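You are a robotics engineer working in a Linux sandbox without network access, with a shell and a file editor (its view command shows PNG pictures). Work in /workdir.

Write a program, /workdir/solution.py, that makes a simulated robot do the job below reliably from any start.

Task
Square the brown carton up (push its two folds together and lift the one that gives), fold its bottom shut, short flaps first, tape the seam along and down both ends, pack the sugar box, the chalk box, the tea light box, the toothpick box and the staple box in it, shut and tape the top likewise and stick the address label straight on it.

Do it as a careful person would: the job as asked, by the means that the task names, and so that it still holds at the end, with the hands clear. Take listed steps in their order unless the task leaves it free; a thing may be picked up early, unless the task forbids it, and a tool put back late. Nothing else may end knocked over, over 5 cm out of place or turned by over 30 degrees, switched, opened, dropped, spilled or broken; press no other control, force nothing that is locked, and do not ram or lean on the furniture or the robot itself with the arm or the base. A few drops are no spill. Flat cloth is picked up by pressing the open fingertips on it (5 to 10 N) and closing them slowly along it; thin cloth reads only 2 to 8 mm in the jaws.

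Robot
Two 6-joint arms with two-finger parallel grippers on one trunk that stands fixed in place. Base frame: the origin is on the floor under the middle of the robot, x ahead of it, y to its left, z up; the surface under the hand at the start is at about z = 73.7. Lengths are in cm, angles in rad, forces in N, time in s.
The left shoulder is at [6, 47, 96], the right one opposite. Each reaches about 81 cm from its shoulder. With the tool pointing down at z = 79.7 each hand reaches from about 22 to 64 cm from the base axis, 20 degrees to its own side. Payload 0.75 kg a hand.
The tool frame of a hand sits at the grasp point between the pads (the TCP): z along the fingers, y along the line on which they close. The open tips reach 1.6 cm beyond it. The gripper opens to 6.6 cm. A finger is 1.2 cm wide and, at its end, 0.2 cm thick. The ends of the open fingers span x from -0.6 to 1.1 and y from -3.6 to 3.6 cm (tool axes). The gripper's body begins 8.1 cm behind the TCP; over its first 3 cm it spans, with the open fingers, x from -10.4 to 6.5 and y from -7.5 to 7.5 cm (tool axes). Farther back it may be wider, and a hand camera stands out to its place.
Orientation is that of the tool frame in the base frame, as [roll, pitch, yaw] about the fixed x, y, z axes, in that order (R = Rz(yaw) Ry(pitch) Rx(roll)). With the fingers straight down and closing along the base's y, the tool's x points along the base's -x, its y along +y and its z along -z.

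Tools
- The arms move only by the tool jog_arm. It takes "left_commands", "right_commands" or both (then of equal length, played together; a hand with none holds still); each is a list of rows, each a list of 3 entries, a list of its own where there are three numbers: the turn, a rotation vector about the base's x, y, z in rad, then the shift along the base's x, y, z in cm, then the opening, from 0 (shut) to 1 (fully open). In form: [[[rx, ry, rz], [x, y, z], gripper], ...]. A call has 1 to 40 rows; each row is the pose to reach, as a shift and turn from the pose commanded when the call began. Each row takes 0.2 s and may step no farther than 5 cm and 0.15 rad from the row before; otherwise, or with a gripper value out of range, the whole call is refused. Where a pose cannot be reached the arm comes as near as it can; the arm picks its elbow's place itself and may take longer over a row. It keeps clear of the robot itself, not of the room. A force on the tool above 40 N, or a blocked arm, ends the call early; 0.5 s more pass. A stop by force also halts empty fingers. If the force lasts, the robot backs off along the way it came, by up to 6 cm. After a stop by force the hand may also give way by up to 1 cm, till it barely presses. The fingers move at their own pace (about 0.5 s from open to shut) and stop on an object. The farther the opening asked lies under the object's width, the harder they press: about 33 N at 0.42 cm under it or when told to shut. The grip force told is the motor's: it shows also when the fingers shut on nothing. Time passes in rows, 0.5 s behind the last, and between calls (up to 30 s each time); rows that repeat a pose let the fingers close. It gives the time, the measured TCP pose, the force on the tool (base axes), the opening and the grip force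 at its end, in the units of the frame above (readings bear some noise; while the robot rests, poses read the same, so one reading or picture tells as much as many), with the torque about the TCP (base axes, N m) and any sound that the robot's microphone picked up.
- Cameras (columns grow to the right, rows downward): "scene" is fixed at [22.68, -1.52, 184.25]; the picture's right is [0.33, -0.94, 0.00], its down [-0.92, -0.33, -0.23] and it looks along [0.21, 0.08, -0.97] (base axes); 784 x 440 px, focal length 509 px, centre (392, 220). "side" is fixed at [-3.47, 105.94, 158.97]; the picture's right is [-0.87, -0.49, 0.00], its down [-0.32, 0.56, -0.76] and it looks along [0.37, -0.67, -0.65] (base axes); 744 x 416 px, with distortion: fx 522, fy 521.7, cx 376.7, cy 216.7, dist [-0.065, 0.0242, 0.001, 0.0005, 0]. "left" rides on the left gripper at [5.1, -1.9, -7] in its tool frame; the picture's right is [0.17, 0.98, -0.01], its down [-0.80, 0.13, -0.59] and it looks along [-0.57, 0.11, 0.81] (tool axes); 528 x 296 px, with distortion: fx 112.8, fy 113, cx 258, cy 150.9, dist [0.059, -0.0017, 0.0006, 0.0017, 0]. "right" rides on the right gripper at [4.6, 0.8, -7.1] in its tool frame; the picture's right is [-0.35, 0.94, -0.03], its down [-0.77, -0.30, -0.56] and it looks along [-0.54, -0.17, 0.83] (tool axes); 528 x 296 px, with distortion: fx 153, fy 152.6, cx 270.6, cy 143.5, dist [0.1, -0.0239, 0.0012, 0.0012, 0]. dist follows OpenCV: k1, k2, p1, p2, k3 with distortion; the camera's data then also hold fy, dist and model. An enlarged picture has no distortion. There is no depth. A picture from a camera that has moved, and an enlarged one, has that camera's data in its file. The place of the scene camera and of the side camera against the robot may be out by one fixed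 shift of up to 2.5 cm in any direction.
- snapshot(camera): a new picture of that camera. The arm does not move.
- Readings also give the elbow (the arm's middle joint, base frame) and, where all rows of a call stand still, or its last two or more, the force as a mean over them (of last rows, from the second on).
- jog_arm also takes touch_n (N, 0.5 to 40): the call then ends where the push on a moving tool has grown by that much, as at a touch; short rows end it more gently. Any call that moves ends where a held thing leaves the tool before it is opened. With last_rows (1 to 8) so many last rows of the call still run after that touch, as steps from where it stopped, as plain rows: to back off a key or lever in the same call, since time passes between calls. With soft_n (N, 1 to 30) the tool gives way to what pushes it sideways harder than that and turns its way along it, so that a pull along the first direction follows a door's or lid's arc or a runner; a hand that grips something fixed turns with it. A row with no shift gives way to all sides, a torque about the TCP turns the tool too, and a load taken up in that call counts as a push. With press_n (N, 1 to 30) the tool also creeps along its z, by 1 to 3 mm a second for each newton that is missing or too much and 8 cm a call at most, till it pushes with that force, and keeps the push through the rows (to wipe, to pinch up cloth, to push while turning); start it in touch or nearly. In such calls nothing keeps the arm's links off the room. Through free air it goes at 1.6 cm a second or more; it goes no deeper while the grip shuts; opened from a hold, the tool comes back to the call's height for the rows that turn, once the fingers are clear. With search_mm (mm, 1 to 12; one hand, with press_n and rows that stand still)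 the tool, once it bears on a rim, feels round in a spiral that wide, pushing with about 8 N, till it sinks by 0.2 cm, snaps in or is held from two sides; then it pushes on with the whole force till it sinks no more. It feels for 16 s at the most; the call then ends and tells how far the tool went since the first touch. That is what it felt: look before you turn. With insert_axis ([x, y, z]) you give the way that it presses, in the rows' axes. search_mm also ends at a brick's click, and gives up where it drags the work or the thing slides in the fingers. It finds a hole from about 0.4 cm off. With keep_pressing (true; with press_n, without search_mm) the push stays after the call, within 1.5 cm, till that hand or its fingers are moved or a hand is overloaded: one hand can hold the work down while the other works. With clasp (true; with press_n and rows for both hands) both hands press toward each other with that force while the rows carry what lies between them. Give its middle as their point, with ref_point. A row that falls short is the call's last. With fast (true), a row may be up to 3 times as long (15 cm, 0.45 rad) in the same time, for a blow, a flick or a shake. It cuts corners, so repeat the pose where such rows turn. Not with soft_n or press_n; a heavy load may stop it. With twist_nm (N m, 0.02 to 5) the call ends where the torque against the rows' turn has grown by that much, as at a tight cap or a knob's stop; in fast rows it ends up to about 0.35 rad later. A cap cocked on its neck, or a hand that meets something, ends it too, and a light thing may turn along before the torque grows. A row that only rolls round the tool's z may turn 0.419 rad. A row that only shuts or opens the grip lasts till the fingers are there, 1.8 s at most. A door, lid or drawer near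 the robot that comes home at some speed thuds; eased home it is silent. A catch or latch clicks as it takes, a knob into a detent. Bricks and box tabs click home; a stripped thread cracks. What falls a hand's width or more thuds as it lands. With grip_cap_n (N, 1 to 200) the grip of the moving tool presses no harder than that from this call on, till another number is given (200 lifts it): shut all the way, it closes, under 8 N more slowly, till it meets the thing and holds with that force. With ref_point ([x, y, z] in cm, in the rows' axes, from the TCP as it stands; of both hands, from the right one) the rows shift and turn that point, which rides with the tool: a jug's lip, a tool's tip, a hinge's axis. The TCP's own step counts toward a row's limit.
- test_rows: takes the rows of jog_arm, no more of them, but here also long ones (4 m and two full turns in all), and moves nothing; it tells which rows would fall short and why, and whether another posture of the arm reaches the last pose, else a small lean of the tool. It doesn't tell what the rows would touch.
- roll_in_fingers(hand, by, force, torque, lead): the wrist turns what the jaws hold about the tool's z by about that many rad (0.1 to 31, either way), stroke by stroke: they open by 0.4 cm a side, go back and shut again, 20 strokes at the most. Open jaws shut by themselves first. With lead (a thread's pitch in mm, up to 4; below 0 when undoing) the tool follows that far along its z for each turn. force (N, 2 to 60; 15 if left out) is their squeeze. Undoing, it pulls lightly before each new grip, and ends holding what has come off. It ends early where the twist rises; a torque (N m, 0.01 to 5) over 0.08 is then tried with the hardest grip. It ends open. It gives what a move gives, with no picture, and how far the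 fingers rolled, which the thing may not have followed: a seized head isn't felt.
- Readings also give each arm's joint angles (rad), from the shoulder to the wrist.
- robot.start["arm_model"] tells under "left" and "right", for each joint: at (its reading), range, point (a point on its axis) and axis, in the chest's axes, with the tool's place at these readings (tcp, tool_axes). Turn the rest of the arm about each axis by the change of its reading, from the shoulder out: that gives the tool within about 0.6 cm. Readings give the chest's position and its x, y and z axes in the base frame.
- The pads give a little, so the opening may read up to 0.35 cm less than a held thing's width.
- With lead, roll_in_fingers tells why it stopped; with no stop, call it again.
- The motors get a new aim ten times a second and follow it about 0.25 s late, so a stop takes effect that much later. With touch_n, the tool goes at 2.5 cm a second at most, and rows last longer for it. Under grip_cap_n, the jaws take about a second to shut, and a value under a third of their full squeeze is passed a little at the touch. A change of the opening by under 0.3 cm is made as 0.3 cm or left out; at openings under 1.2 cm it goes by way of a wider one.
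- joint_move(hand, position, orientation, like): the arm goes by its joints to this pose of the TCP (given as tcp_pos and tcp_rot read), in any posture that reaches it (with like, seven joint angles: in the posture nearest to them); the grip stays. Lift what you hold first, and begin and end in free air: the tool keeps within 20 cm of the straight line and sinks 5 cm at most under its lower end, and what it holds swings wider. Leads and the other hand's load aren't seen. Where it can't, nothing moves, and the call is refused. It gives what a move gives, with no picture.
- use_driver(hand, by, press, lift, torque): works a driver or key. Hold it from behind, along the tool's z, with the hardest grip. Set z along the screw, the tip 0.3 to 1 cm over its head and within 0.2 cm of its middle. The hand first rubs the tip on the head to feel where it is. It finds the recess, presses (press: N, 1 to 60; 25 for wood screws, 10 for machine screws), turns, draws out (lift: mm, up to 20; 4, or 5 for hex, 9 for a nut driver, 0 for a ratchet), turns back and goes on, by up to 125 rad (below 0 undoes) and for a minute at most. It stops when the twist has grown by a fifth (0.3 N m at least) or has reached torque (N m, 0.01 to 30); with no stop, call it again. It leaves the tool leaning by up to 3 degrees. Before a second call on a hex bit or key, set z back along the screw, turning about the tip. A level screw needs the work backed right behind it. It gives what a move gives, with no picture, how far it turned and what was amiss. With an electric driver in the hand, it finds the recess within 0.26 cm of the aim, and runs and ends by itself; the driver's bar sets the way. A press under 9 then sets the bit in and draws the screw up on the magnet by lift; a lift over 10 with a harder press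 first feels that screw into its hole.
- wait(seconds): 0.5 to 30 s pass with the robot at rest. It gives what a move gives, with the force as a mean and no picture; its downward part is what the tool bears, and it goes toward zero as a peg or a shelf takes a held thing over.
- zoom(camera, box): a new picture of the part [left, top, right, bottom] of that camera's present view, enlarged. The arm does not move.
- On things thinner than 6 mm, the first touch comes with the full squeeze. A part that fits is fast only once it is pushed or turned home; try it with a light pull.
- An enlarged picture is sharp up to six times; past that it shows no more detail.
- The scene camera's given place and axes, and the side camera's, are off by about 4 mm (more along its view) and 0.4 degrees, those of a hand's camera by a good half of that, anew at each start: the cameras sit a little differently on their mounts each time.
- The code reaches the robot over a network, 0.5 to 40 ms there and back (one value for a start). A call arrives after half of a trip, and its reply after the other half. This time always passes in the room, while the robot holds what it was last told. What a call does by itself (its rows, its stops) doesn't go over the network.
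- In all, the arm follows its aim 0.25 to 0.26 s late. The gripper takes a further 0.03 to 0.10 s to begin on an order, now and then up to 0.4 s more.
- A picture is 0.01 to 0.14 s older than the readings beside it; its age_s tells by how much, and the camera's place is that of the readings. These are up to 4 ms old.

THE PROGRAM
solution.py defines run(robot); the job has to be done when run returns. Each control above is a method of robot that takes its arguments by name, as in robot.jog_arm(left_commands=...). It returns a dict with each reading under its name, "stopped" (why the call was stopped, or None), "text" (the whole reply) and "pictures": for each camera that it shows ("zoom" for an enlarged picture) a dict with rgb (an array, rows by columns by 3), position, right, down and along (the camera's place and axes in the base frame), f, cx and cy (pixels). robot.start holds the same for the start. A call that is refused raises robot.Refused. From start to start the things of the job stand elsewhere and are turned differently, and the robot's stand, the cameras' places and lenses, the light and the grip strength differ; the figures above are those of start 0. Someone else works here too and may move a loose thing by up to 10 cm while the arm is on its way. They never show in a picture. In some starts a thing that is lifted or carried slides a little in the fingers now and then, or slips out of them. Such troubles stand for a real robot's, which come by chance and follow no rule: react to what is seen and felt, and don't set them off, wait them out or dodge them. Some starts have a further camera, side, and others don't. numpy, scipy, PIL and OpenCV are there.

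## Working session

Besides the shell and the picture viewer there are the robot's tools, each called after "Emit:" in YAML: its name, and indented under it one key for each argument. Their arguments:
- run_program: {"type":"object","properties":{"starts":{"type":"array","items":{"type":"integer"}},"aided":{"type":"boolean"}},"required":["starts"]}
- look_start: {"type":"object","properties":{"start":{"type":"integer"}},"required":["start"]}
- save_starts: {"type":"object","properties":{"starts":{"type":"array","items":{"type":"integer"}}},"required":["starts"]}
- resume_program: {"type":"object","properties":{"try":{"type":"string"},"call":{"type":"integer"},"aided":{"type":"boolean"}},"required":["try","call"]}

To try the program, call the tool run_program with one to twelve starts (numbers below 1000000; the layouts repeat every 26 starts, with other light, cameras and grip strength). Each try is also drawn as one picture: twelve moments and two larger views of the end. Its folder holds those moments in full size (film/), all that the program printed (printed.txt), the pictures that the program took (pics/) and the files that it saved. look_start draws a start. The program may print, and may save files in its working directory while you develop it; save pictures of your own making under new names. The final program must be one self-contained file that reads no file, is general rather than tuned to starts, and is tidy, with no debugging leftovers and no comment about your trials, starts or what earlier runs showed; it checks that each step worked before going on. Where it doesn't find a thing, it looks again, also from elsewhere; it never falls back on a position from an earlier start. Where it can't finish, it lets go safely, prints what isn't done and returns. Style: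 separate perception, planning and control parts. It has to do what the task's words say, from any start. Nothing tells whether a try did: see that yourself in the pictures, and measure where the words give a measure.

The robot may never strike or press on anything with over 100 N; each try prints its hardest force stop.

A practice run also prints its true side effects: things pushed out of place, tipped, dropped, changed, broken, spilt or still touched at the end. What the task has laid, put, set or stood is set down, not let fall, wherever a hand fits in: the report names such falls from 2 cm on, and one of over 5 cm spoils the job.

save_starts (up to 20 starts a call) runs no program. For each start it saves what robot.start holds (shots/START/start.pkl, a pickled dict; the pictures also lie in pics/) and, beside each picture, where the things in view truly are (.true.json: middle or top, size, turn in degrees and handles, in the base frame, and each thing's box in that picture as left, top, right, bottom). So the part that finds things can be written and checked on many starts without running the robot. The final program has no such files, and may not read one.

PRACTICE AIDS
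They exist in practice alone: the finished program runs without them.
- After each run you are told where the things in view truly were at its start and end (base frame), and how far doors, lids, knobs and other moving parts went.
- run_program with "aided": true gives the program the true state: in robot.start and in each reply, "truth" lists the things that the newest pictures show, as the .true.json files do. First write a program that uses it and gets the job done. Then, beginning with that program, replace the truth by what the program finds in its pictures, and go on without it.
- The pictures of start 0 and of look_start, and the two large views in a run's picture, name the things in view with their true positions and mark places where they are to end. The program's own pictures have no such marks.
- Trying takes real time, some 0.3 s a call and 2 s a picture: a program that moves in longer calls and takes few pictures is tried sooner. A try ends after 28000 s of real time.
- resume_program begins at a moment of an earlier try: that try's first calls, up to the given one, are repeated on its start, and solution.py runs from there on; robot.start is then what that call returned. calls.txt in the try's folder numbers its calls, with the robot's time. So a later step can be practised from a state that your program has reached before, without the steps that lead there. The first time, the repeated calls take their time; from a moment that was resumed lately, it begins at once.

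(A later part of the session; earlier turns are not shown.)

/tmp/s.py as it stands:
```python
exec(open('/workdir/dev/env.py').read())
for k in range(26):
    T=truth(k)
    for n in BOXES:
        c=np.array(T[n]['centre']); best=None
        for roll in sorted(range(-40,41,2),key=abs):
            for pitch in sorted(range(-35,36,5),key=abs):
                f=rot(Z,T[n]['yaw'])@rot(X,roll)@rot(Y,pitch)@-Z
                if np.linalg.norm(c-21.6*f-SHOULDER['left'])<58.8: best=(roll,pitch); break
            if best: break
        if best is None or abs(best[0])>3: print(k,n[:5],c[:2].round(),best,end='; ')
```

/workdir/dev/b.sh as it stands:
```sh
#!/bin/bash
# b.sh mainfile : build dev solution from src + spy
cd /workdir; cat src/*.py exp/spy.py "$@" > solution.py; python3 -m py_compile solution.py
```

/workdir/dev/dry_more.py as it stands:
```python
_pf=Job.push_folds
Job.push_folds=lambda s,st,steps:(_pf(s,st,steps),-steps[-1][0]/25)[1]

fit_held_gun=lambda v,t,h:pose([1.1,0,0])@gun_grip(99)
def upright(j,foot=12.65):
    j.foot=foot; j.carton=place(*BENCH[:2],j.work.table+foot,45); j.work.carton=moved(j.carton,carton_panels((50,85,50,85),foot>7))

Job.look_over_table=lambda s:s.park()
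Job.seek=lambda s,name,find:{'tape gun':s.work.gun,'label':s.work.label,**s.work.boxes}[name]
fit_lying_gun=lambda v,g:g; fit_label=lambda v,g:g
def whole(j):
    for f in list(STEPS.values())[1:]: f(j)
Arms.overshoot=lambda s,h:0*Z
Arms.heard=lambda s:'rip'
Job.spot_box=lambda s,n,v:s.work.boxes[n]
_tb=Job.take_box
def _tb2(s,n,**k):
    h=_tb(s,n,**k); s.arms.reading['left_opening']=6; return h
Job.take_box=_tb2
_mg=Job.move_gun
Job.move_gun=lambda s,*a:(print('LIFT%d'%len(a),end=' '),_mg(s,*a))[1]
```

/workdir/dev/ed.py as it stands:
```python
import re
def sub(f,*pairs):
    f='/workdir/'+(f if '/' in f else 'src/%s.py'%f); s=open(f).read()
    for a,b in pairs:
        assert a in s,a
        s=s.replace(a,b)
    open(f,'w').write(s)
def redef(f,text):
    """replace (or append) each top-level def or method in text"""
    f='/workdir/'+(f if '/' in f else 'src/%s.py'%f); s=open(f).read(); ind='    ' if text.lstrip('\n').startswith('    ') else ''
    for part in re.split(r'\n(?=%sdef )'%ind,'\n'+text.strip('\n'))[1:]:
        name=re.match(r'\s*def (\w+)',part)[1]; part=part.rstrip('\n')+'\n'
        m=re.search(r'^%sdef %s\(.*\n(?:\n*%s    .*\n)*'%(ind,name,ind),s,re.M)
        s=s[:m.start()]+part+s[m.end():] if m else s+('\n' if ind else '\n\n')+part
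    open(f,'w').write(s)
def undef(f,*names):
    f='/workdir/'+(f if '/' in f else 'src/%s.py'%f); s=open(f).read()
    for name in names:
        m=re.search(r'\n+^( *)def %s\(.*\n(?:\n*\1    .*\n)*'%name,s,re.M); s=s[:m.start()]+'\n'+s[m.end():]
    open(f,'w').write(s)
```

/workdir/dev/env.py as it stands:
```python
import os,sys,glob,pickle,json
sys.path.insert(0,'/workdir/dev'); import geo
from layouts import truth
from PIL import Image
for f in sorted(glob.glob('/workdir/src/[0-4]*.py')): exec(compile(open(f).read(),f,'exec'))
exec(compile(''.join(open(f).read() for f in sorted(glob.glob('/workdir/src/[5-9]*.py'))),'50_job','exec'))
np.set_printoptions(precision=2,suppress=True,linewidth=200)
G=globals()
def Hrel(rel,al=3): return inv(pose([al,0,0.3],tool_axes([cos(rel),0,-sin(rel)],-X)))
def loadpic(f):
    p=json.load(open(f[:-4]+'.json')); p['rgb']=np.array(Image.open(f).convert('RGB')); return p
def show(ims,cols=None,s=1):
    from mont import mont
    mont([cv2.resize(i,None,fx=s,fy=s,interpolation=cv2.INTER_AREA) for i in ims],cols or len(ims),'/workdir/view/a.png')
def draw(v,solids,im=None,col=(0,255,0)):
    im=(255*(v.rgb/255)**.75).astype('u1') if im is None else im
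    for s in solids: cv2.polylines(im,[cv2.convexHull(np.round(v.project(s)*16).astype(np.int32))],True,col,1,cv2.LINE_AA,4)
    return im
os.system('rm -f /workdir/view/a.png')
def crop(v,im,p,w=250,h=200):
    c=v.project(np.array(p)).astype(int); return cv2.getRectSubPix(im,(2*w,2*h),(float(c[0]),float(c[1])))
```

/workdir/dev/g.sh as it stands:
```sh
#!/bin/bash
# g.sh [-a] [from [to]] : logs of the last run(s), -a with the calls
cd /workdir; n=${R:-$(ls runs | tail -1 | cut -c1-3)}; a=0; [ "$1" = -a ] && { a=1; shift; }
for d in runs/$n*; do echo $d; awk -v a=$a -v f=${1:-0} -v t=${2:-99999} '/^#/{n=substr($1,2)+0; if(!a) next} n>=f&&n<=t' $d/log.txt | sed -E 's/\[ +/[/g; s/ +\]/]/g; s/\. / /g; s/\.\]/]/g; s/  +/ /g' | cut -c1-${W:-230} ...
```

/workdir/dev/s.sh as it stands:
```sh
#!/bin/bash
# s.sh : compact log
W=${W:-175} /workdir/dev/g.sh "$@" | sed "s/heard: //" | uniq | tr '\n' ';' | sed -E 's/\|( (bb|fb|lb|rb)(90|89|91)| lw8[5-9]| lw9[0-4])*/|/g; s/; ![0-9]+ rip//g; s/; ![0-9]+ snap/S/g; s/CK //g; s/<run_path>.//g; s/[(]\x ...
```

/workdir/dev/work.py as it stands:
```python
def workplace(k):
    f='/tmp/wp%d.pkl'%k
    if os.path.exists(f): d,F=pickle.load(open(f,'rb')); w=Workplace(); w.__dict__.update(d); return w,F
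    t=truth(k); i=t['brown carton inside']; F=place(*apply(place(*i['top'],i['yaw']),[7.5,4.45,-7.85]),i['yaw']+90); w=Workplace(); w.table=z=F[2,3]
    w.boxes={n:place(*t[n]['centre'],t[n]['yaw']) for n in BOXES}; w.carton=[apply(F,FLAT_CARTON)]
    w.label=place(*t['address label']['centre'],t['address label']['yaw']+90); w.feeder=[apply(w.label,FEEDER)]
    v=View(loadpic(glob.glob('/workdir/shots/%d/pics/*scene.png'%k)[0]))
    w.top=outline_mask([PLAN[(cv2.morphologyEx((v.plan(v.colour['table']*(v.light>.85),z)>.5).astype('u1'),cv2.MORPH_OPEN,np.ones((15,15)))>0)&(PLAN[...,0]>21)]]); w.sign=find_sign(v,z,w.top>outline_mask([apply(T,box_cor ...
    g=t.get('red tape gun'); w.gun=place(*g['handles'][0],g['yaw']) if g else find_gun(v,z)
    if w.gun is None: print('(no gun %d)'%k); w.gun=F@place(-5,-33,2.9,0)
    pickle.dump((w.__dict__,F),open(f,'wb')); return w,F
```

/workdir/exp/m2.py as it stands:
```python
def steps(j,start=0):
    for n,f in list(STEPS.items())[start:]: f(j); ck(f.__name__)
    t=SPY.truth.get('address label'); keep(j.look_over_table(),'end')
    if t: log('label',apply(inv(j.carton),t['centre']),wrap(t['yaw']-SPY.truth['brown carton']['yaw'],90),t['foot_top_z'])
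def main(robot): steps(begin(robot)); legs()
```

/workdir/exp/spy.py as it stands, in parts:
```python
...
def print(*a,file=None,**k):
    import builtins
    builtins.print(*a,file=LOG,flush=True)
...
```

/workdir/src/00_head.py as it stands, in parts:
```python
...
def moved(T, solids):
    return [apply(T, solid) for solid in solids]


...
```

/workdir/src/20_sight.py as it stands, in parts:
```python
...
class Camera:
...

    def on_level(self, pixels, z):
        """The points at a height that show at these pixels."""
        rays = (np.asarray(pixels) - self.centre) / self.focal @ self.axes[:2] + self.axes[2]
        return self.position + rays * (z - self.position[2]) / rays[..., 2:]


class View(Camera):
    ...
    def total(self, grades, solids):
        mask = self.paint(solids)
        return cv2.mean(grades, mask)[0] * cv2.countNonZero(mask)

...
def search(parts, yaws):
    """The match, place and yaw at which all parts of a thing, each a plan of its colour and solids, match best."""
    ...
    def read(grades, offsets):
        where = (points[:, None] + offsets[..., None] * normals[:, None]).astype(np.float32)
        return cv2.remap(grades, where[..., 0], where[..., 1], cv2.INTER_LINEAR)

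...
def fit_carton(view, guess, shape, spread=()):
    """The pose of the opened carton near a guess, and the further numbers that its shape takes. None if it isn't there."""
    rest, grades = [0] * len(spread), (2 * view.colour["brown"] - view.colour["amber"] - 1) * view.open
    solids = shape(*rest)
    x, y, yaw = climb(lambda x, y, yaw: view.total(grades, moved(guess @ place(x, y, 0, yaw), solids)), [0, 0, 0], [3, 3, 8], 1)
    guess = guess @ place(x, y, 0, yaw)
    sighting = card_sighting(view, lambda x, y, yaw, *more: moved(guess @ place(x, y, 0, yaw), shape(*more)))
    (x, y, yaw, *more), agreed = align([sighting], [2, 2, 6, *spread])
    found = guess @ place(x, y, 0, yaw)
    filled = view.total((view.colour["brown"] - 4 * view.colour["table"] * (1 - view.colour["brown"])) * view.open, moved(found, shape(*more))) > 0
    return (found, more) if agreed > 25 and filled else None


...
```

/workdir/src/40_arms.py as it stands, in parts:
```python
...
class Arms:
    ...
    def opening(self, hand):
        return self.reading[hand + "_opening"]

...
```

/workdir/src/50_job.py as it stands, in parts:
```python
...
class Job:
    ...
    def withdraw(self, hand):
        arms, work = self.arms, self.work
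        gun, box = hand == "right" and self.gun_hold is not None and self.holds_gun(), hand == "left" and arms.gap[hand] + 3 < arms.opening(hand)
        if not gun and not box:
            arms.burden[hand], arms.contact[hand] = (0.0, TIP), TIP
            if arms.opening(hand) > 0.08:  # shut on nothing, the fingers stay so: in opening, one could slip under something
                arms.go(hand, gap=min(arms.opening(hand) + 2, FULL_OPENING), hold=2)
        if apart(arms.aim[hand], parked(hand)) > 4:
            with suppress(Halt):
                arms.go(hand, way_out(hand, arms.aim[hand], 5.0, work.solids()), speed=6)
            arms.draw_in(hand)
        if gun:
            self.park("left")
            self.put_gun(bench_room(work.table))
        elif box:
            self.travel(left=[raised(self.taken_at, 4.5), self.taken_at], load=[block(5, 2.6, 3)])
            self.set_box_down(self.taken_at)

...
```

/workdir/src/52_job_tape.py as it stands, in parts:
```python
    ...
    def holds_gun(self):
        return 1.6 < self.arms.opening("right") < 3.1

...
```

```bash
cd /workdir && grep -l on_level dev/*.py exp/spy.py; grep -n '.\{141,\}' src/*.py | sed -E 's/^src\///; s/: +/: /' | cut -c1-75
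```

```text
20_sight.py:251: filled = view.total((view.colour["brown"] - 4 * view.colou
30_plan.py:135: if q is not None and joint_margins(hand, [T], q).min() > 0.
30_plan.py:210: path = [pose(far * nearer + up * Z) @ edge @ hooking(pitch 
30_plan.py:222: paths = ([at(top + far * way + up * Z, rot(Y, lean) @ DOWN)
30_plan.py:257: poses = (flat @ at(SIDE[hand] * 17.3 * Y, rot(X, lean) @ ro
30_plan.py:353: return max((14, 22, 30, 38), key=lambda pitch: min(0.15, be
31_plan_pack.py:50: path, bed = [raised(spot, height / 2) @ hold, spot @ gr
31_plan_pack.py:51: if work.bears(bed) and distance(lattice(bed), others) >
32_plan_tape.py:89: options = sorted(product(range(-24, 19, 2), range(-36, 
32_plan_tape.py:108: leg = [(11, ON_LID + 1.2, 14, 0), (13.6, 7.2, 60, skew
32_plan_tape.py:110: if clearance([raised(path[-1], -0.6)], 2.0, work.solid
32_plan_tape.py:118: goals = [carton @ pose(rot(Z, curve * far / 2) @ (-far
32_plan_tape.py:135: drifts = sorted((far * rot(Z, bearing) @ X for far, be
32_plan_tape.py:136: drifts = [drift for drift in drifts if all(distance(po
33_plan_label.py:9: return at([np.interp(bearing, [-90, -60], [-4.8, -4.3])
33_plan_label.py:14: return [raised(backed(label @ grip, 4), 9), backed(lab
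33_plan_label.py:32: return [apply(blend(carton, goal, share), block(9, 12,
50_job.py:53: gun, box = hand == "right" and self.gun_hold is not None and 
50_job.py:170: found = self.find_carton(self.carton, lambda shear, *more: c
50_job.py:202: check(min(abs(self.arms.opening("left") + 0.1 - across) for 
51_job_carton.py:171: arms.move(**both(lambda hand: [paths[hand][step] for 
```

```bash
cd /workdir && cat > /tmp/e.py <<'E'
exec(open('/workdir/dev/ed.py').read())
sub('20_sight',('''
    def on_level(self, pixels, z):
        """The points at a height that show at these pixels."""
        rays = (np.asarray(pixels) - self.centre) / self.focal @ self.axes[:2] + self.axes[2]
        return self.position + rays * (z - self.position[2]) / rays[..., 2:]
''',''),
("""    filled = view.total((view.colour["brown"] - 4 * view.colour["table"] * (1 - view.colour["brown"])) * view.open, moved(found, shape(*more))) > 0
    return (found, more) if agreed > 25 and filled else None""",
"""    card = (view.colour["brown"] - 4 * view.colour["table"] * (1 - view.colour["brown"])) * view.open
    return (found, more) if agreed > 25 and view.total(card, moved(found, shape(*more))) > 0 else None"""))
sub('50_job',("""        gun, box = hand == "right" and self.gun_hold is not None and self.holds_gun(), hand == "left" and arms.gap[hand] + 3 < arms.opening(hand)
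""","""        gun = hand == "right" and self.gun_hold is not None and self.holds_gun()
        box = hand == "left" and arms.gap[hand] + 3 < arms.opening(hand)
"""))
E
python3 /tmp/e.py; cat > dev/wrap.py <<'E'
import glob,ast,re
LIM=130
def split(l):
    st=[];c=[];q=None
    for i,ch in enumerate(l):
        if q: q=None if ch==q else q; continue
        if ch in '"\'': q=ch; continue
        if ch=='#': break
        if ch in '([{': st.append(i)
        elif ch in ')]}':
            if st: st.pop()
        elif ch==' ' and l[:i].strip():
            r=l[i+1:]; ind=len(l)-len(l.lstrip())
            pen=0 if r.startswith('for ') else .3 if r.startswith(('if ','and ','or ')) else .6 if l[i-1]==',' else 1.6 if r.startswith(('+ ','@ ')) else None
            if pen is None or (l[i-1]==',' and re.search(r'(for|lambda) [\w, *()]*$',l[:i])): continue
            if st: a,b=l[:i],' '*(st[-1]+1)+r
            elif r.startswith(('and ','or ','+ ')): a,b=l[:i]+' \\',' '*(ind+(8 if l.lstrip().startswith('if') else 0 if l.lstrip().startswith('and') else 4))+r; pen+=.8
            else: continue
            if len(a)<=LIM and len(b)<=LIM: c.append((len(st)+pen-min(len(a),110)/400,a,b))
    return list(min(c)[1:]) if c else [l]
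fs=sorted(glob.glob('/workdir/src/*.py')); before=ast.dump(ast.parse(''.join(open(f).read() for f in fs))); new={}
for f in fs:
    out=[]
    for l in open(f).read().split('\n'):
        p=split(l) if len(l)>LIM and '"""' not in l else [l]
        if max(map(len,p))>LIM: print(f[13:],len(l),l.strip())
        out+=p
    new[f]='\n'.join(out)
assert ast.dump(ast.parse(''.join(new[f] for f in fs)))==before
for f in fs: open(f,'w').write(new[f])
E
python3 dev/wrap.py; dev/final.sh
```

```text
30_plan.py 133 """The nearest place out of the way, and well within reach if may be, where a held box can be set down; None if there is none."""
30_plan.py 133 """A pose turned about the arm's first joint alone, which keeps its height, till a point of the tool has gone so far that way."""
30_plan.py 133 """Both hands' poses at places on the folds where they can push hard and keep clear of the tape gun; None if it is in the way."""
32_plan_tape.py 131 """Points up the end wall at which the tape begins, with the gun as square to it as may be; None if the hand lacks the room."""
32_plan_tape.py 134 """The shut left hand on the far long flap, leaning away from the seam and, the farther off the carton is, toward its shoulder."""
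32_plan_tape.py 132 """The lifting path with the gun nearly level and, as far as the table under it is free, slanting away from the table's edge."""
32_plan_tape.py 132 """The path on which the right hand slides the gun to a goal, by its handle or by the boss on its hub; None if there is none."""
51_job_carton.py 134 """Pushes the folds together, touched at these heights over the table, and lifts the right one till the walls stand square."""
52_job_tape.py 135 """Brings the right fingers down beside the gun's handle. Returns the path that lifts the gun, or None if it lies elsewhere."""
56_job_label.py 134 """Lays the label along the seam, holds it while the fingers slide out, and presses it down. Returns where it is seen then."""
unused []
2504 lines; over 140: 0 max 135 ; 3 blank lines: 0 ; short gaps: ['def hand_points']
```

```bash
cd /workdir && dev/b.sh exp/m2.py && timeout 200 python3 dev/dry2.py 'whole(j)' 4 2>&1 | tail -5 | cut -c1-200
```

```text
FAIL [('whole', 12), ('tape_bottom', 911), ('tape', 774), ('tape_contrast', 332), ('<genexpr>', 332)] TypeError: unsupported operand type(s) for -: 'NoSight' and 'NoSight'
4 167 calls 413s
```

```bash
cd /workdir && echo 'tape_contrast=box_showing=lambda *a:1' >> dev/dry_more.py && timeout 200 python3 dev/dry2.py 'whole(j)' 4 2>&1 | tail -5 | cut -c1-200
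```

```text
FAIL [('whole', 12), ('tape_top', 926), ('tape', 771), ('persist', 74), ('tape_seam', 762), ('take_gun', 616)] ValueError: matmul: Input operand 0 does not have enough dimensions (has 0, gufunc core w
4 346 calls 904s
```

```bash
cd /workdir && echo 'Job.holds_gun=lambda s:s.gun_hold is not None' >> dev/dry_more.py && timeout 200 python3 dev/dry2.py 'whole(j)' 4 2>&1 | tail -5 | cut -c1-200
```

```text
4 476 calls 1218s
```

Emit:
run_program:
  starts: [55,73,60,30,31,32,33,35]
  aided: true

```text
start 55: the program ran to its end; ended at 1567 s after 730 calls; force stops 0; side effects: none; picture: runs/132_start55/film.png
truly, at the start (base frame, cm): brown carton middle [39.0, 9.3, 75.0], turned -56.0 degrees; sugar box middle [34.4, 45.6, 76.6], turned -15.0 degrees; brown carton inside top [35.3, 6.8, 82.6], turned -56.0 degrees; chalk box middle [34.4, 27.1, 75.9], turned -79.0 degrees; tea light box middle [50.8, 36.8, 76.5], turned -113.0 degrees; toothpick box middle [47.9, 48.5, 76.5], turned -28.0 degrees; staple box middle [62.4, 36.9, 76.1], turned -117.0 degrees; address label middle [58.9, -36.9, 82.3], turned -78.0 degrees; brown carton left bottom flap middle [30.3, 7.1, 75.6], turned to 0.0 degrees (shut 90.0, open 0.0); brown carton front bottom flap middle [31.6, 4.4, 75.0], turned to 0.0 degrees (shut 90.0, open 0.0); brown carton back bottom flap middle [40.0, -8.1, 75.9], turned to 0.0 degrees (shut 90.0, open 0.0); brown carton left wall middle [37.3, 11.8, 75.6], turned to 2.0 degrees (shut 90.0, open 0.0); brown carton back wall middle [47.4, -3.1, 75.9], turned to 178.0 degrees (shut 90.0, open 0.0); brown carton left top flap middle [44.3, 16.6, 75.6], turned to 0.0 degrees (shut 90.0, open 0.0); brown carton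 front top flap middle [46.3, 14.3, 75.0], turned to 0.0 degrees (shut 90.0, open 0.0); brown carton back top flap middle [54.7, 1.9, 75.9], turned to 0.0 degrees (shut 90.0, open 0.0)
truly, at the end (base frame, cm): brown carton middle [46.6, 9.4, 80.0], turned -39.0 degrees; sugar box middle [41.0, 2.9, 76.9], turned -129.0 degrees; brown carton inside top [41.8, 3.5, 75.6], turned -39.0 degrees; chalk box middle [41.5, 3.4, 79.8], turned -129.0 degrees; tea light box middle [46.2, -1.0, 77.2], turned 51.0 degrees; toothpick box middle [34.8, 8.2, 77.2], turned -131.0 degrees; staple box middle [42.5, 4.8, 82.2], turned 52.0 degrees; address label middle [39.8, 1.5, 85.3], turned 50.0 degrees
truly, parts that move: brown carton left bottom flap turns from 90 (shut) to 0 (open) degrees: 0 at the start, -13.9 to 127.6 on the way, 89.7 at the end; brown carton front bottom flap turns from 90 (shut) to 0 (open) degrees: 0 at the start, -0.2 to 90.3 on the way, 90 at the end; brown carton back bottom flap turns from 90 (shut) to 0 (open) degrees: 0 at the start, -1.5 to 90.3 on the way, 90 at the end; brown carton left wall turns from 90 (shut) to 0 (open) degrees: 2 at the start, 2 to 135 on the way, 92.3 at the end; brown carton back wall turns from 90 (shut) to 0 (open) degrees: 178 at the start, 45 to 178 on the way, 87.7 at the end; brown carton left top flap turns from 90 (shut) to 0 (open) degrees: 0 at the start, -13.9 to 124.7 on the way, 90 at the end; brown carton front top flap turns from 90 (shut) to 0 (open) degrees: 0 at the start, -5.1 to 90.3 on the way, 90.2 at the end; brown carton back top flap turns from 90 (shut) to 0 (open) degrees: 0 at the start, -99.8 to 90.3 on the way, 90.3 at the end

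start 73: the program ran to its end; ended at 1667 s after 802 calls; force stops 0; side effects: none; picture: runs/132_start73/film.png
truly, at the start (base frame, cm): brown carton middle [49.1, -12.5, 73.2], turned -111.0 degrees; sugar box middle [49.1, 11.1, 74.8], turned 82.0 degrees; brown carton inside top [45.0, -10.9, 80.9], turned -111.0 degrees; chalk box middle [58.6, 3.4, 74.1], turned -129.0 degrees; tea light box middle [44.2, 25.7, 74.7], turned 10.0 degrees; toothpick box middle [32.6, -6.5, 74.7], turned 31.0 degrees; staple box middle [53.4, 20.5, 74.3], turned -2.0 degrees; address label middle [36.5, -62.9, 80.5], turned -123.0 degrees; brown carton back bottom flap middle [35.4, -23.3, 74.1], turned to 0.0 degrees (shut 90.0, open 0.0); brown carton back wall middle [43.7, -26.5, 74.1], turned to 178.0 degrees (shut 90.0, open 0.0); brown carton front bottom flap middle [40.8, -9.3, 73.2], turned to 0.0 degrees (shut 90.0, open 0.0); brown carton left bottom flap middle [42.3, -6.6, 73.8], turned to 0.0 degrees (shut 90.0, open 0.0); brown carton left wall middle [50.2, -9.7, 73.8], turned to 2.0 degrees (shut 90.0, open 0.0); brown carton back top flap middle [51.9, -29.7, 74.1], turned to 0.0 degrees (shut 90.0, open 0.0); brown carton front top flap middle [57.4, -15.7, 73.2], turned to 0.0 degrees (shut 90.0, open 0.0); red tape gun middle [38.6, -46.0, 75.9], turned 31.0 degrees
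truly, at the end (base frame, cm): brown carton middle [45.9, 11.2, 78.3], turned -43.0 degrees; sugar box middle [39.8, 5.1, 75.2], turned 48.0 degrees; brown carton inside top [40.6, 5.6, 73.8], turned -43.0 degrees; chalk box middle [40.4, 5.6, 78.1], turned -131.0 degrees; tea light box middle [44.9, 1.2, 75.4], turned -133.0 degrees; toothpick box middle [34.4, 10.8, 75.4], turned 47.0 degrees; staple box middle [41.3, 6.6, 80.5], turned -131.0 degrees; address label middle [38.9, 3.2, 83.5], turned 47.0 degrees; label feeder middle [38.7, -64.3, 76.8], turned -123.0 degrees
truly, parts that move: brown carton back bottom flap turns from 90 (shut) to 0 (open) degrees: 0 at the start, -1.5 to 90.3 on the way, 90 at the end; brown carton back wall turns from 90 (shut) to 0 (open) degrees: 178 at the start, 45 to 178 on the way, 89.9 at the end; brown carton front bottom flap turns from 90 (shut) to 0 (open) degrees: 0 at the start, 0 to 90.3 on the way, 90 at the end; brown carton left bottom flap turns from 90 (shut) to 0 (open) degrees: 0 at the start, -14.2 to 125.5 on the way, 89.7 at the end; brown carton left wall turns from 90 (shut) to 0 (open) degrees: 2 at the start, 2 to 135 on the way, 90.1 at the end; brown carton back top flap turns from 90 (shut) to 0 (open) degrees: 0 at the start, -98.4 to 90.3 on the way, 90.2 at the end; brown carton front top flap turns from 90 (shut) to 0 (open) degrees: 0 at the start, -4.8 to 90.3 on the way, 90.2 at the end; brown carton left top flap turns from 90 (shut) to 0 (open) degrees: 0 at the start, -12.7 to 124.9 on the way, 89.9 at the end

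start 60: the program ran to its end; ended at 1572 s after 758 calls; force stops 0; side effects: none; picture: runs/132_start60/film.png
truly, at the start (base frame, cm): brown carton middle [35.6, 12.9, 74.5], turned -95.0 degrees; sugar box middle [36.2, 35.0, 76.1], turned 71.0 degrees; brown carton inside top [31.1, 13.2, 82.2], turned -95.0 degrees; chalk box middle [64.1, 14.6, 75.4], turned -6.0 degrees; tea light box middle [54.4, 24.1, 76.0], turned -22.0 degrees; toothpick box middle [67.4, 27.3, 76.0], turned 80.0 degrees; staple box middle [48.9, 48.4, 75.6], turned 83.0 degrees; address label middle [35.0, -40.8, 81.8], turned -79.0 degrees; brown carton back bottom flap middle [25.5, -1.4, 75.4], turned to 0.0 degrees (shut 90.0, open 0.0); brown carton back wall middle [34.4, -2.1, 75.4], turned to 178.0 degrees (shut 90.0, open 0.0); brown carton back top flap middle [43.3, -2.8, 75.4], turned to 0.0 degrees (shut 90.0, open 0.0); brown carton front bottom flap middle [26.7, 13.6, 74.5], turned to 0.0 degrees (shut 90.0, open 0.0); brown carton left bottom flap middle [27.3, 16.5, 75.2], turned to 0.0 degrees (shut 90.0, open 0.0); brown carton left wall middle [35.8, 15.9, 75.2], turned to 2.0 degrees (shut 90.0, open 0.0); brown carton front top flap middle [44.4, 12.2, 74.5], turned to 0.0 degrees (shut 90.0, open 0.0); brown carton left top flap middle [44.3, 15.2, 75.2], turned to 0.0 degrees (shut 90.0, open 0.0)
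truly, at the end (base frame, cm): brown carton middle [46.3, 9.3, 79.6], turned -36.0 degrees; sugar box middle [41.5, 2.8, 76.5], turned 56.0 degrees; brown carton inside top [41.8, 3.1, 75.1], turned -36.0 degrees; chalk box middle [41.4, 2.9, 79.4], turned -124.0 degrees; tea light box middle [46.9, -1.0, 76.7], turned -125.0 degrees; toothpick box middle [34.7, 6.5, 76.8], turned 56.0 degrees; staple box middle [42.5, 4.7, 81.8], turned -123.0 degrees; address label middle [39.9, 0.9, 84.8], turned 54.0 degrees
truly, parts that move: brown carton back bottom flap turns from 90 (shut) to 0 (open) degrees: 0 at the start, 0 to 90.3 on the way, 90 at the end; brown carton back wall turns from 90 (shut) to 0 (open) degrees: 178 at the start, 45 to 178 on the way, 87.8 at the end; brown carton back top flap turns from 90 (shut) to 0 (open) degrees: 0 at the start, -97.2 to 90.3 on the way, 90.3 at the end; brown carton front bottom flap turns from 90 (shut) to 0 (open) degrees: 0 at the start, 0 to 90.3 on the way, 90 at the end; brown carton left bottom flap turns from 90 (shut) to 0 (open) degrees: 0 at the start, -12.8 to 129.4 on the way, 89.7 at the end; brown carton left wall turns from 90 (shut) to 0 (open) degrees: 2 at the start, 2 to 135 on the way, 92.2 at the end; brown carton front top flap turns from 90 (shut) to 0 (open) degrees: 0 at the start, -4.6 to 90.3 on the way, 90.2 at the end; brown carton left top flap turns from 90 (shut) to 0 (open) degrees: 0 at the start, -13.2 to 130.3 on the way, 90 at the end

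start 30: the program ran to its end; ended at 1518 s after 735 calls; force stops 0; side effects: none; picture: runs/132_start30/film.png
truly, at the start (base frame, cm): brown carton middle [43.5, 4.4, 74.0], turned -100.0 degrees; sugar box middle [64.3, 37.9, 75.6], turned -1.0 degrees; brown carton inside top [39.1, 5.2, 81.7], turned -100.0 degrees; chalk box middle [62.9, 22.5, 74.9], turned -129.0 degrees; tea light box middle [39.7, 29.6, 75.5], turned 106.0 degrees; toothpick box middle [40.5, 40.7, 75.5], turned -96.0 degrees; staple box middle [51.6, 25.8, 75.1], turned -62.0 degrees; address label middle [29.8, -43.4, 81.3], turned -126.0 degrees; brown carton back bottom flap middle [32.2, -8.9, 74.9], turned to 0.0 degrees (shut 90.0, open 0.0); brown carton back wall middle [41.0, -10.4, 74.9], turned to 178.0 degrees (shut 90.0, open 0.0); brown carton front bottom flap middle [34.7, 5.9, 74.0], turned to 0.0 degrees (shut 90.0, open 0.0); brown carton left bottom flap middle [35.6, 8.8, 74.6], turned to 0.0 degrees (shut 90.0, open 0.0); brown carton left wall middle [44.0, 7.4, 74.6], turned to 2.0 degrees (shut 90.0, open 0.0); brown carton back top flap middle [49.8, -11.8, 74.9], turned to 0.0 degrees (shut 90.0, open 0.0); brown carton left top flap middle [52.4, 6.0, 74.6], turned to 0.0 degrees (shut 90.0, open 0.0); brown carton front top flap middle [52.3, 2.9, 74.0], turned to 0.0 degrees (shut 90.0, open 0.0)
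truly, at the end (base frame, cm): brown carton middle [45.1, 10.5, 79.1], turned -40.0 degrees; sugar box middle [39.4, 4.0, 76.0], turned -129.0 degrees; brown carton inside top [40.2, 4.6, 74.6], turned -40.0 degrees; chalk box middle [39.6, 4.2, 78.9], turned -129.0 degrees; tea light box middle [44.9, -0.5, 76.2], turned 50.0 degrees; toothpick box middle [33.5, 9.3, 76.2], turned -129.0 degrees; staple box middle [41.1, 5.9, 81.3], turned -129.0 degrees; address label middle [38.4, 2.4, 84.3], turned 50.0 degrees
truly, parts that move: brown carton back bottom flap turns from 90 (shut) to 0 (open) degrees: 0 at the start, -0.4 to 90.3 on the way, 90 at the end; brown carton back wall turns from 90 (shut) to 0 (open) degrees: 178 at the start, 45 to 178 on the way, 89.5 at the end; brown carton front bottom flap turns from 90 (shut) to 0 (open) degrees: 0 at the start, 0 to 90.3 on the way, 90 at the end; brown carton left bottom flap turns from 90 (shut) to 0 (open) degrees: 0 at the start, -13.8 to 130.4 on the way, 89.7 at the end; brown carton left wall turns from 90 (shut) to 0 (open) degrees: 2 at the start, 2 to 135 on the way, 90.5 at the end; brown carton back top flap turns from 90 (shut) to 0 (open) degrees: 0 at the start, -95.6 to 90.3 on the way, 90.3 at the end; brown carton left top flap turns from 90 (shut) to 0 (open) degrees: 0 at the start, -13.5 to 130.2 on the way, 90 at the end; brown carton front top flap turns from 90 (shut) to 0 (open) degrees: 0 at the start, -4.7 to 90.3 on the way, 90.2 at the end

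start 31: the program ran to its end; ended at 1572 s after 710 calls; force stops 0; side effects: none; picture: runs/132_start31/film.png
truly, at the start (base frame, cm): brown carton middle [44.4, 4.8, 74.9], turned -79.0 degrees; sugar box middle [37.7, 21.6, 76.5], turned -52.0 degrees; brown carton inside top [40.0, 4.0, 82.5], turned -79.0 degrees; chalk box middle [61.8, 30.2, 75.8], turned -99.0 degrees; tea light box middle [37.8, 37.2, 76.4], turned -15.0 degrees; toothpick box middle [54.6, 28.4, 76.4], turned 81.0 degrees; staple box middle [59.2, 14.1, 76.0], turned 117.0 degrees; address label middle [37.5, -52.3, 82.2], turned -117.0 degrees; brown carton back bottom flap middle [38.5, -11.5, 75.8], turned to 0.0 degrees (shut 90.0, open 0.0); brown carton front bottom flap middle [35.7, 3.2, 74.9], turned to 0.0 degrees (shut 90.0, open 0.0); brown carton left wall middle [43.9, 7.8, 75.5], turned to 2.0 degrees (shut 90.0, open 0.0); brown carton left bottom flap middle [35.5, 6.2, 75.5], turned to 0.0 degrees (shut 90.0, open 0.0); brown carton left top flap middle [52.2, 9.4, 75.5], turned to 0.0 degrees (shut 90.0, open 0.0); brown carton back wall middle [47.2, -9.9, 75.8], turned to 178.0 degrees (shut 90.0, open 0.0); brown carton front top flap middle [53.1, 6.5, 74.9], turned to 0.0 degrees (shut 90.0, open 0.0); brown carton back top flap middle [55.9, -8.2, 75.8], turned to 0.0 degrees (shut 90.0, open 0.0)
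truly, at the end (base frame, cm): brown carton middle [46.3, 9.5, 79.9], turned -38.0 degrees; sugar box middle [41.0, 3.1, 76.8], turned -128.0 degrees; brown carton inside top [41.5, 3.5, 75.5], turned -38.0 degrees; chalk box middle [40.9, 3.4, 79.7], turned 52.0 degrees; tea light box middle [45.6, -1.2, 77.1], turned -136.0 degrees; toothpick box middle [34.9, 8.1, 77.1], turned 55.0 degrees; staple box middle [42.4, 4.8, 82.1], turned 52.0 degrees; address label middle [39.6, 1.0, 85.2], turned 52.0 degrees
truly, parts that move: brown carton back bottom flap turns from 90 (shut) to 0 (open) degrees: 0 at the start, -0.1 to 90.3 on the way, 90 at the end; brown carton front bottom flap turns from 90 (shut) to 0 (open) degrees: 0 at the start, 0 to 90.3 on the way, 90 at the end; brown carton left wall turns from 90 (shut) to 0 (open) degrees: 2 at the start, 2 to 135 on the way, 92.3 at the end; brown carton left bottom flap turns from 90 (shut) to 0 (open) degrees: 0 at the start, -13.2 to 128.2 on the way, 89.7 at the end; brown carton left top flap turns from 90 (shut) to 0 (open) degrees: 0 at the start, -13.3 to 128 on the way, 90 at the end; brown carton back wall turns from 90 (shut) to 0 (open) degrees: 178 at the start, 45 to 178 on the way, 87.7 at the end; brown carton front top flap turns from 90 (shut) to 0 (open) degrees: 0 at the start, -5.4 to 90.3 on the way, 90.2 at the end; brown carton back top flap turns from 90 (shut) to 0 (open) degrees: 0 at the start, -101.3 to 90.3 on the way, 90.3 at the end

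start 32: the program ran to its end; ended at 1460 s after 661 calls; force stops 0; side effects: none; picture: runs/132_start32/film.png
truly, at the start (base frame, cm): brown carton middle [37.4, 2.8, 73.3], turned -91.0 degrees; sugar box middle [60.7, 19.4, 75.0], turned 86.0 degrees; brown carton inside top [32.9, 2.9, 81.0], turned -91.0 degrees; chalk box middle [40.3, 42.1, 74.3], turned 118.0 degrees; tea light box middle [51.2, 34.2, 74.9], turned -40.0 degrees; toothpick box middle [36.3, 26.8, 74.9], turned 14.0 degrees; staple box middle [46.1, 25.1, 74.5], turned 71.0 degrees; address label middle [42.7, -47.0, 80.7], turned -105.0 degrees; brown carton back wall middle [37.0, -12.2, 74.2], turned to 178.0 degrees (shut 90.0, open 0.0); brown carton back bottom flap middle [28.1, -12.0, 74.2], turned to 0.0 degrees (shut 90.0, open 0.0); brown carton back top flap middle [45.9, -12.4, 74.2], turned to 0.0 degrees (shut 90.0, open 0.0); brown carton front bottom flap middle [28.5, 3.0, 73.3], turned to 0.0 degrees (shut 90.0, open 0.0); brown carton left wall middle [37.5, 5.8, 74.0], turned to 2.0 degrees (shut 90.0, open 0.0); brown carton left bottom flap middle [29.0, 6.0, 74.0], turned to 0.0 degrees (shut 90.0, open 0.0); brown carton front top flap middle [46.3, 2.6, 73.3], turned to 0.0 degrees (shut 90.0, open 0.0); brown carton left top flap middle [46.0, 5.6, 74.0], turned to 0.0 degrees (shut 90.0, open 0.0)
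truly, at the end (base frame, cm): brown carton middle [46.3, 9.8, 78.4], turned -36.0 degrees; sugar box middle [41.5, 3.4, 75.3], turned -125.0 degrees; brown carton inside top [41.8, 3.6, 73.9], turned -36.0 degrees; chalk box middle [41.3, 3.3, 78.2], turned 56.0 degrees; tea light box middle [46.4, -0.2, 75.6], turned -121.0 degrees; toothpick box middle [34.3, 7.7, 75.6], turned -128.0 degrees; staple box middle [42.3, 5.0, 80.6], turned 56.0 degrees; address label middle [39.7, 1.2, 83.7], turned 54.0 degrees
truly, parts that move: brown carton back wall turns from 90 (shut) to 0 (open) degrees: 178 at the start, 45 to 178 on the way, 87.7 at the end; brown carton back bottom flap turns from 90 (shut) to 0 (open) degrees: 0 at the start, -0.1 to 90.3 on the way, 90 at the end; brown carton back top flap turns from 90 (shut) to 0 (open) degrees: 0 at the start, -96.9 to 90.3 on the way, 90.3 at the end; brown carton front bottom flap turns from 90 (shut) to 0 (open) degrees: 0 at the start, 0 to 90.3 on the way, 90 at the end; brown carton left wall turns from 90 (shut) to 0 (open) degrees: 2 at the start, 2 to 135 on the way, 92.3 at the end; brown carton left bottom flap turns from 90 (shut) to 0 (open) degrees: 0 at the start, -13.9 to 126.7 on the way, 89.7 at the end; brown carton front top flap turns from 90 (shut) to 0 (open) degrees: 0 at the start, -4.7 to 90.3 on the way, 90.2 at the end; brown carton left top flap turns from 90 (shut) to 0 (open) degrees: 0 at the start, -13.1 to 128.6 on the way, 90 at the end

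start 33: the program ran to its end; ended at 1411 s after 701 calls; force stops 0; side effects: none; picture: runs/132_start33/film.png
truly, at the start (base frame, cm): brown carton middle [38.9, -8.8, 74.4], turned -93.0 degrees; sugar box middle [63.4, 9.7, 76.0], turned -60.0 degrees; brown carton inside top [34.5, -8.7, 82.1], turned -93.0 degrees; chalk box middle [40.9, 35.8, 75.3], turned -121.0 degrees; tea light box middle [51.4, 32.3, 75.9], turned 3.0 degrees; toothpick box middle [57.2, 1.0, 75.9], turned 62.0 degrees; staple box middle [40.8, 12.4, 75.5], turned -178.0 degrees; address label middle [29.7, -58.0, 81.7], turned -90.0 degrees; brown carton back wall middle [38.2, -23.8, 75.2], turned to 178.0 degrees (shut 90.0, open 0.0); brown carton back bottom flap middle [29.4, -23.4, 75.2], turned to 0.1 degrees (shut 90.0, open 0.0); brown carton back top flap middle [47.1, -24.2, 75.2], turned to 0.0 degrees (shut 90.0, open 0.0); brown carton front bottom flap middle [30.0, -8.4, 74.4], turned to 0.0 degrees (shut 90.0, open 0.0); brown carton left wall middle [39.0, -5.8, 75.1], turned to 2.0 degrees (shut 90.0, open 0.0); brown carton left bottom flap middle [30.6, -5.5, 75.1], turned to 0.0 degrees (shut 90.0, open 0.0); red tape gun middle [41.4, -39.3, 77.1], turned -43.0 degrees; brown carton front top flap middle [47.8, -9.2, 74.4], turned to 0.0 degrees (shut 90.0, open 0.0)
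truly, at the end (base frame, cm): brown carton middle [45.6, 12.0, 79.4], turned -37.0 degrees; sugar box middle [40.1, 4.9, 76.3], turned -126.0 degrees; brown carton inside top [40.9, 5.9, 74.9], turned -37.0 degrees; chalk box middle [40.4, 5.5, 79.2], turned 54.0 degrees; tea light box middle [45.2, 0.9, 76.6], turned -130.0 degrees; toothpick box middle [34.1, 9.8, 76.6], turned 56.0 degrees; staple box middle [41.7, 7.1, 81.6], turned 53.0 degrees; address label middle [29.7, -58.0, 81.7], turned -90.0 degrees; label feeder middle [32.3, -58.0, 77.9], turned -90.0 degrees
truly, parts that move: brown carton back wall turns from 90 (shut) to 0 (open) degrees: 178 at the start, 45 to 178 on the way, 90 at the end; brown carton back bottom flap turns from 90 (shut) to 0 (open) degrees: 0.1 at the start, -1.5 to 90.3 on the way, 90 at the end; brown carton back top flap turns from 90 (shut) to 0 (open) degrees: 0 at the start, -97 to 90.3 on the way, 90.3 at the end; brown carton front bottom flap turns from 90 (shut) to 0 (open) degrees: 0 at the start, 0 to 90.3 on the way, 90 at the end; brown carton left wall turns from 90 (shut) to 0 (open) degrees: 2 at the start, 2 to 135 on the way, 90 at the end; brown carton left bottom flap turns from 90 (shut) to 0 (open) degrees: 0 at the start, -13.4 to 120.9 on the way, 89.7 at the end; brown carton front top flap turns from 90 (shut) to 0 (open) degrees: 0 at the start, -4.6 to 90.3 on the way, 90.3 at the end; brown carton left top flap turns from 90 (shut) to 0 (open) degrees: 0 at the start, -12.5 to 121 on the way, 90 at the end

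start 35: the program ran to its end; ended at 1647 s after 793 calls; force stops 0; side effects: none; picture: runs/132_start35/film.png
truly, at the start (base frame, cm): brown carton middle [42.6, 0.6, 73.4], turned -87.0 degrees; sugar box middle [60.5, 15.3, 75.0], turned -80.0 degrees; brown carton inside top [38.1, 0.4, 81.1], turned -87.0 degrees; chalk box middle [50.8, 35.6, 74.3], turned 78.0 degrees; tea light box middle [50.6, 21.2, 74.9], turned -54.0 degrees; toothpick box middle [32.3, 40.1, 74.9], turned -104.0 degrees; staple box middle [37.3, 17.7, 74.5], turned 85.0 degrees; address label middle [43.9, -49.4, 80.8], turned -87.0 degrees; brown carton front bottom flap middle [33.7, 0.2, 73.4], turned to 0.0 degrees (shut 90.0, open 0.0); brown carton back bottom flap middle [34.4, -14.7, 74.3], turned to 0.0 degrees (shut 90.0, open 0.0); brown carton left bottom flap middle [33.9, 3.3, 74.1], turned to 0.0 degrees (shut 90.0, open 0.0); brown carton back wall middle [43.3, -14.3, 74.3], turned to 178.0 degrees (shut 90.0, open 0.0); brown carton left wall middle [42.4, 3.6, 74.1], turned to 2.0 degrees (shut 90.0, open 0.0); brown carton right bottom flap middle [34.9, -17.7, 73.7], turned to -0.0 degrees (shut 90.0, open 0.0); brown carton left top flap middle [50.9, 4.0, 74.1], turned to 0.0 degrees (shut 90.0, open 0.0); brown carton front top flap middle [51.4, 1.0, 73.4], turned to 0.0 degrees (shut 90.0, open 0.0)
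truly, at the end (base frame, cm): brown carton middle [45.0, 11.0, 78.5], turned -34.0 degrees; sugar box middle [39.8, 4.0, 75.4], turned -124.0 degrees; brown carton inside top [40.6, 4.6, 74.0], turned -34.0 degrees; chalk box middle [40.1, 3.8, 78.3], turned 55.0 degrees; tea light box middle [44.4, -0.2, 75.7], turned -125.0 degrees; toothpick box middle [33.1, 8.6, 75.7], turned -127.0 degrees; staple box middle [41.5, 6.1, 80.7], turned 55.0 degrees; address label middle [39.2, 2.3, 83.7], turned 56.0 degrees
truly, parts that move: brown carton front bottom flap turns from 90 (shut) to 0 (open) degrees: 0 at the start, 0 to 90.3 on the way, 90 at the end; brown carton back bottom flap turns from 90 (shut) to 0 (open) degrees: 0 at the start, -1.5 to 90.3 on the way, 90 at the end; brown carton left bottom flap turns from 90 (shut) to 0 (open) degrees: 0 at the start, -13.1 to 124.5 on the way, 89.7 at the end; brown carton back wall turns from 90 (shut) to 0 (open) degrees: 178 at the start, 45 to 178 on the way, 87.7 at the end; brown carton left wall turns from 90 (shut) to 0 (open) degrees: 2 at the start, 2 to 135 on the way, 92.3 at the end; brown carton right bottom flap turns from 90 (shut) to 0 (open) degrees: -0 at the start, -12.2 to 129.2 on the way, 89.7 at the end; brown carton left top flap turns from 90 (shut) to 0 (open) degrees: 0 at the start, -12.8 to 126 on the way, 90 at the end; brown carton front top flap turns from 90 (shut) to 0 (open) degrees: 0 at the start, -5.3 to 90.3 on the way, 90.2 at the end
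```

```bash
cd /workdir && dev/s.sh | sed -E 's/ held#[^;]*;//g; s/(calibrate|shut_bottom|shut_top|stick_label) [0-9]+;//g'
```

```text
runs/132_start30;MOVED#80 staple box [51.6 25.8 75.1] [55.5 28.1 75.1];MOVED#81 staple box [55.5 28.1 75.1] [58.5 29.8 75.1];w 35.9;w 34.7; fit#128 [0.5 -4.2] 1 [2] | ;square_up 128;r-_R;-rRRR;-----RRR;r-RRS;tape_bottom 276;fill 492;r-_R;r-RRR;----RRR;r-R_S;tape_top 645;return_gun 720;label [-2.9 0 5.1] 0.0 [84.3, 84.3]
runs/132_start31;w 36.3;w 35.2;square_up 110;rr_R;-rRRR;-rRRR;r-RRS;tape_bottom 256;SLID#309 toothpick box [0 0.2 2.4];fill 451;again: the right hand cannot reach [48 -7 84].;r-_RS, rip;-rRRR;r-RRR;r-RRS;tape_top 625;return_gun 697;label [-3.4 0.1 5.4] 0.0 [85.1, 85.2]
runs/132_start32;w 35.9;w 35.0;square_up 118;r-_R;-rRRR;--rRRR;r-RRS;tape_bottom 264;fill 428;r-_R;-rRRR;-rRRR;-r_RS;tape_top 574;return_gun 648;label [-2.7 0.1 5.4] 0.0 [83.6, 83.7]
runs/132_start33;MOVED#86 toothpick box [57.2 1 75.9] [51.4 4.7 75.9];MOVED#86 brown carton [38.9 -8.8 74.4] [36.5 -8.2 74.4];w 35.9;w 34.9;square_up 157;-r_R;-rRRR;-----RRR;r-RRS;tape_bottom 308;fill 520;r-_R;-rRRR;----RRR;r-R_S;again: the label is out of reach.; !655 right hand  (row 5: the arm can't take that pose from this posture; short by 0.8 cm and 0.035 rad) [1.43, -0.2, 1.73;tape_top 681;again: the label is out of reach.;FAIL [steps stick_label persist peel_label label_grips] Halt: the label is out of reach
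runs/132_start35;w 36.1;w 34.9;square_up 145;r-_R;r-RRR;-rRRR;r-_RS;tape_bottom 293; !500 stopped in row 6 (left hand): the held thing left the tool; the commanded pose is now the thud;again;fill 534;r-RR;-r-RRR, rip;----RRR;r-RRS; !679 right hand  (row 5: the arm can't take that pose from this posture; short by 1.1 cm and 0.052 rad) [1.44, -0.22, 1.7;tape_top 700;return_gun 778;label [-3.2 0.3 5] 0.0 [83.7, 83.8]
runs/132_start55;w 36.1;w 35.0; fit#131 [-0 -3.6] -1 [2] | ;square_up 131;r-RR;rRRR;-rRRR;r-RRS;tape_bottom 279;fill 471;r-RR;r-RRR;r-RRR;r-RR; !608 right hand  (row 3: the arm would meet the robot's body; short by 1.8 cm and 0.07 rad) [-0.74, 0.83, 1.2, -1.17, 0.5S; !616 right hand  (row 13: joint 6 at its end (1 is at the shoulder); short by 0.3 cm and 0.052 rad) [1.44, -0.2, 1.75, -; !617 right hand  (row 1: joint 6 at its end (1 is at the shoulder); short by 0.3 cm and 0.052 rad) [1.44, -0.2, 1.75, -0.;tape_top 637;return_gun 714;label [-2.8 -0.9 5.1] -1.0 [85.2, 85.3]
runs/132_start60;w 36.1;w 34.9;square_up 117;r-RR;r-RRR;rRRR;r-R_S;tape_bottom 263;MOVED#315 toothpick box [67.4 27.3 76] [59.4 28.9 76];MOVED#330 tea light box [54.4 24.1 76] [49.3 23.1 76];MOVED#331 tea light box [49.3 23.1 76] [44.8 22.2 76];fill 500;r-__R;-rRRR;-----RRR;r-R_S;tape_top 664;return_gun 743;label [-2.4 0.2 5.1] 0.0 [84.8, 84.9]
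runs/132_start73;MOVED#96 chalk box [58.6 3.4 74.1] [52.4 8.6 74.1];w 36.1;w 35.0;square_up 179;r-_R;--rRRR;--rRRR;r-RRS;tape_bottom 340;MOVED#425 tea light box [44.1 25.2 74.7] [41.3 17.2 74.7];again: the tea light box is not between the fingers.;fill 549;r-_R;--rRRR;--rRRR;r-_RS;tape_top 712;return_gun 787;label [-2.7 -0.4 5.1] 0.0 [83.5, 83.5];
```

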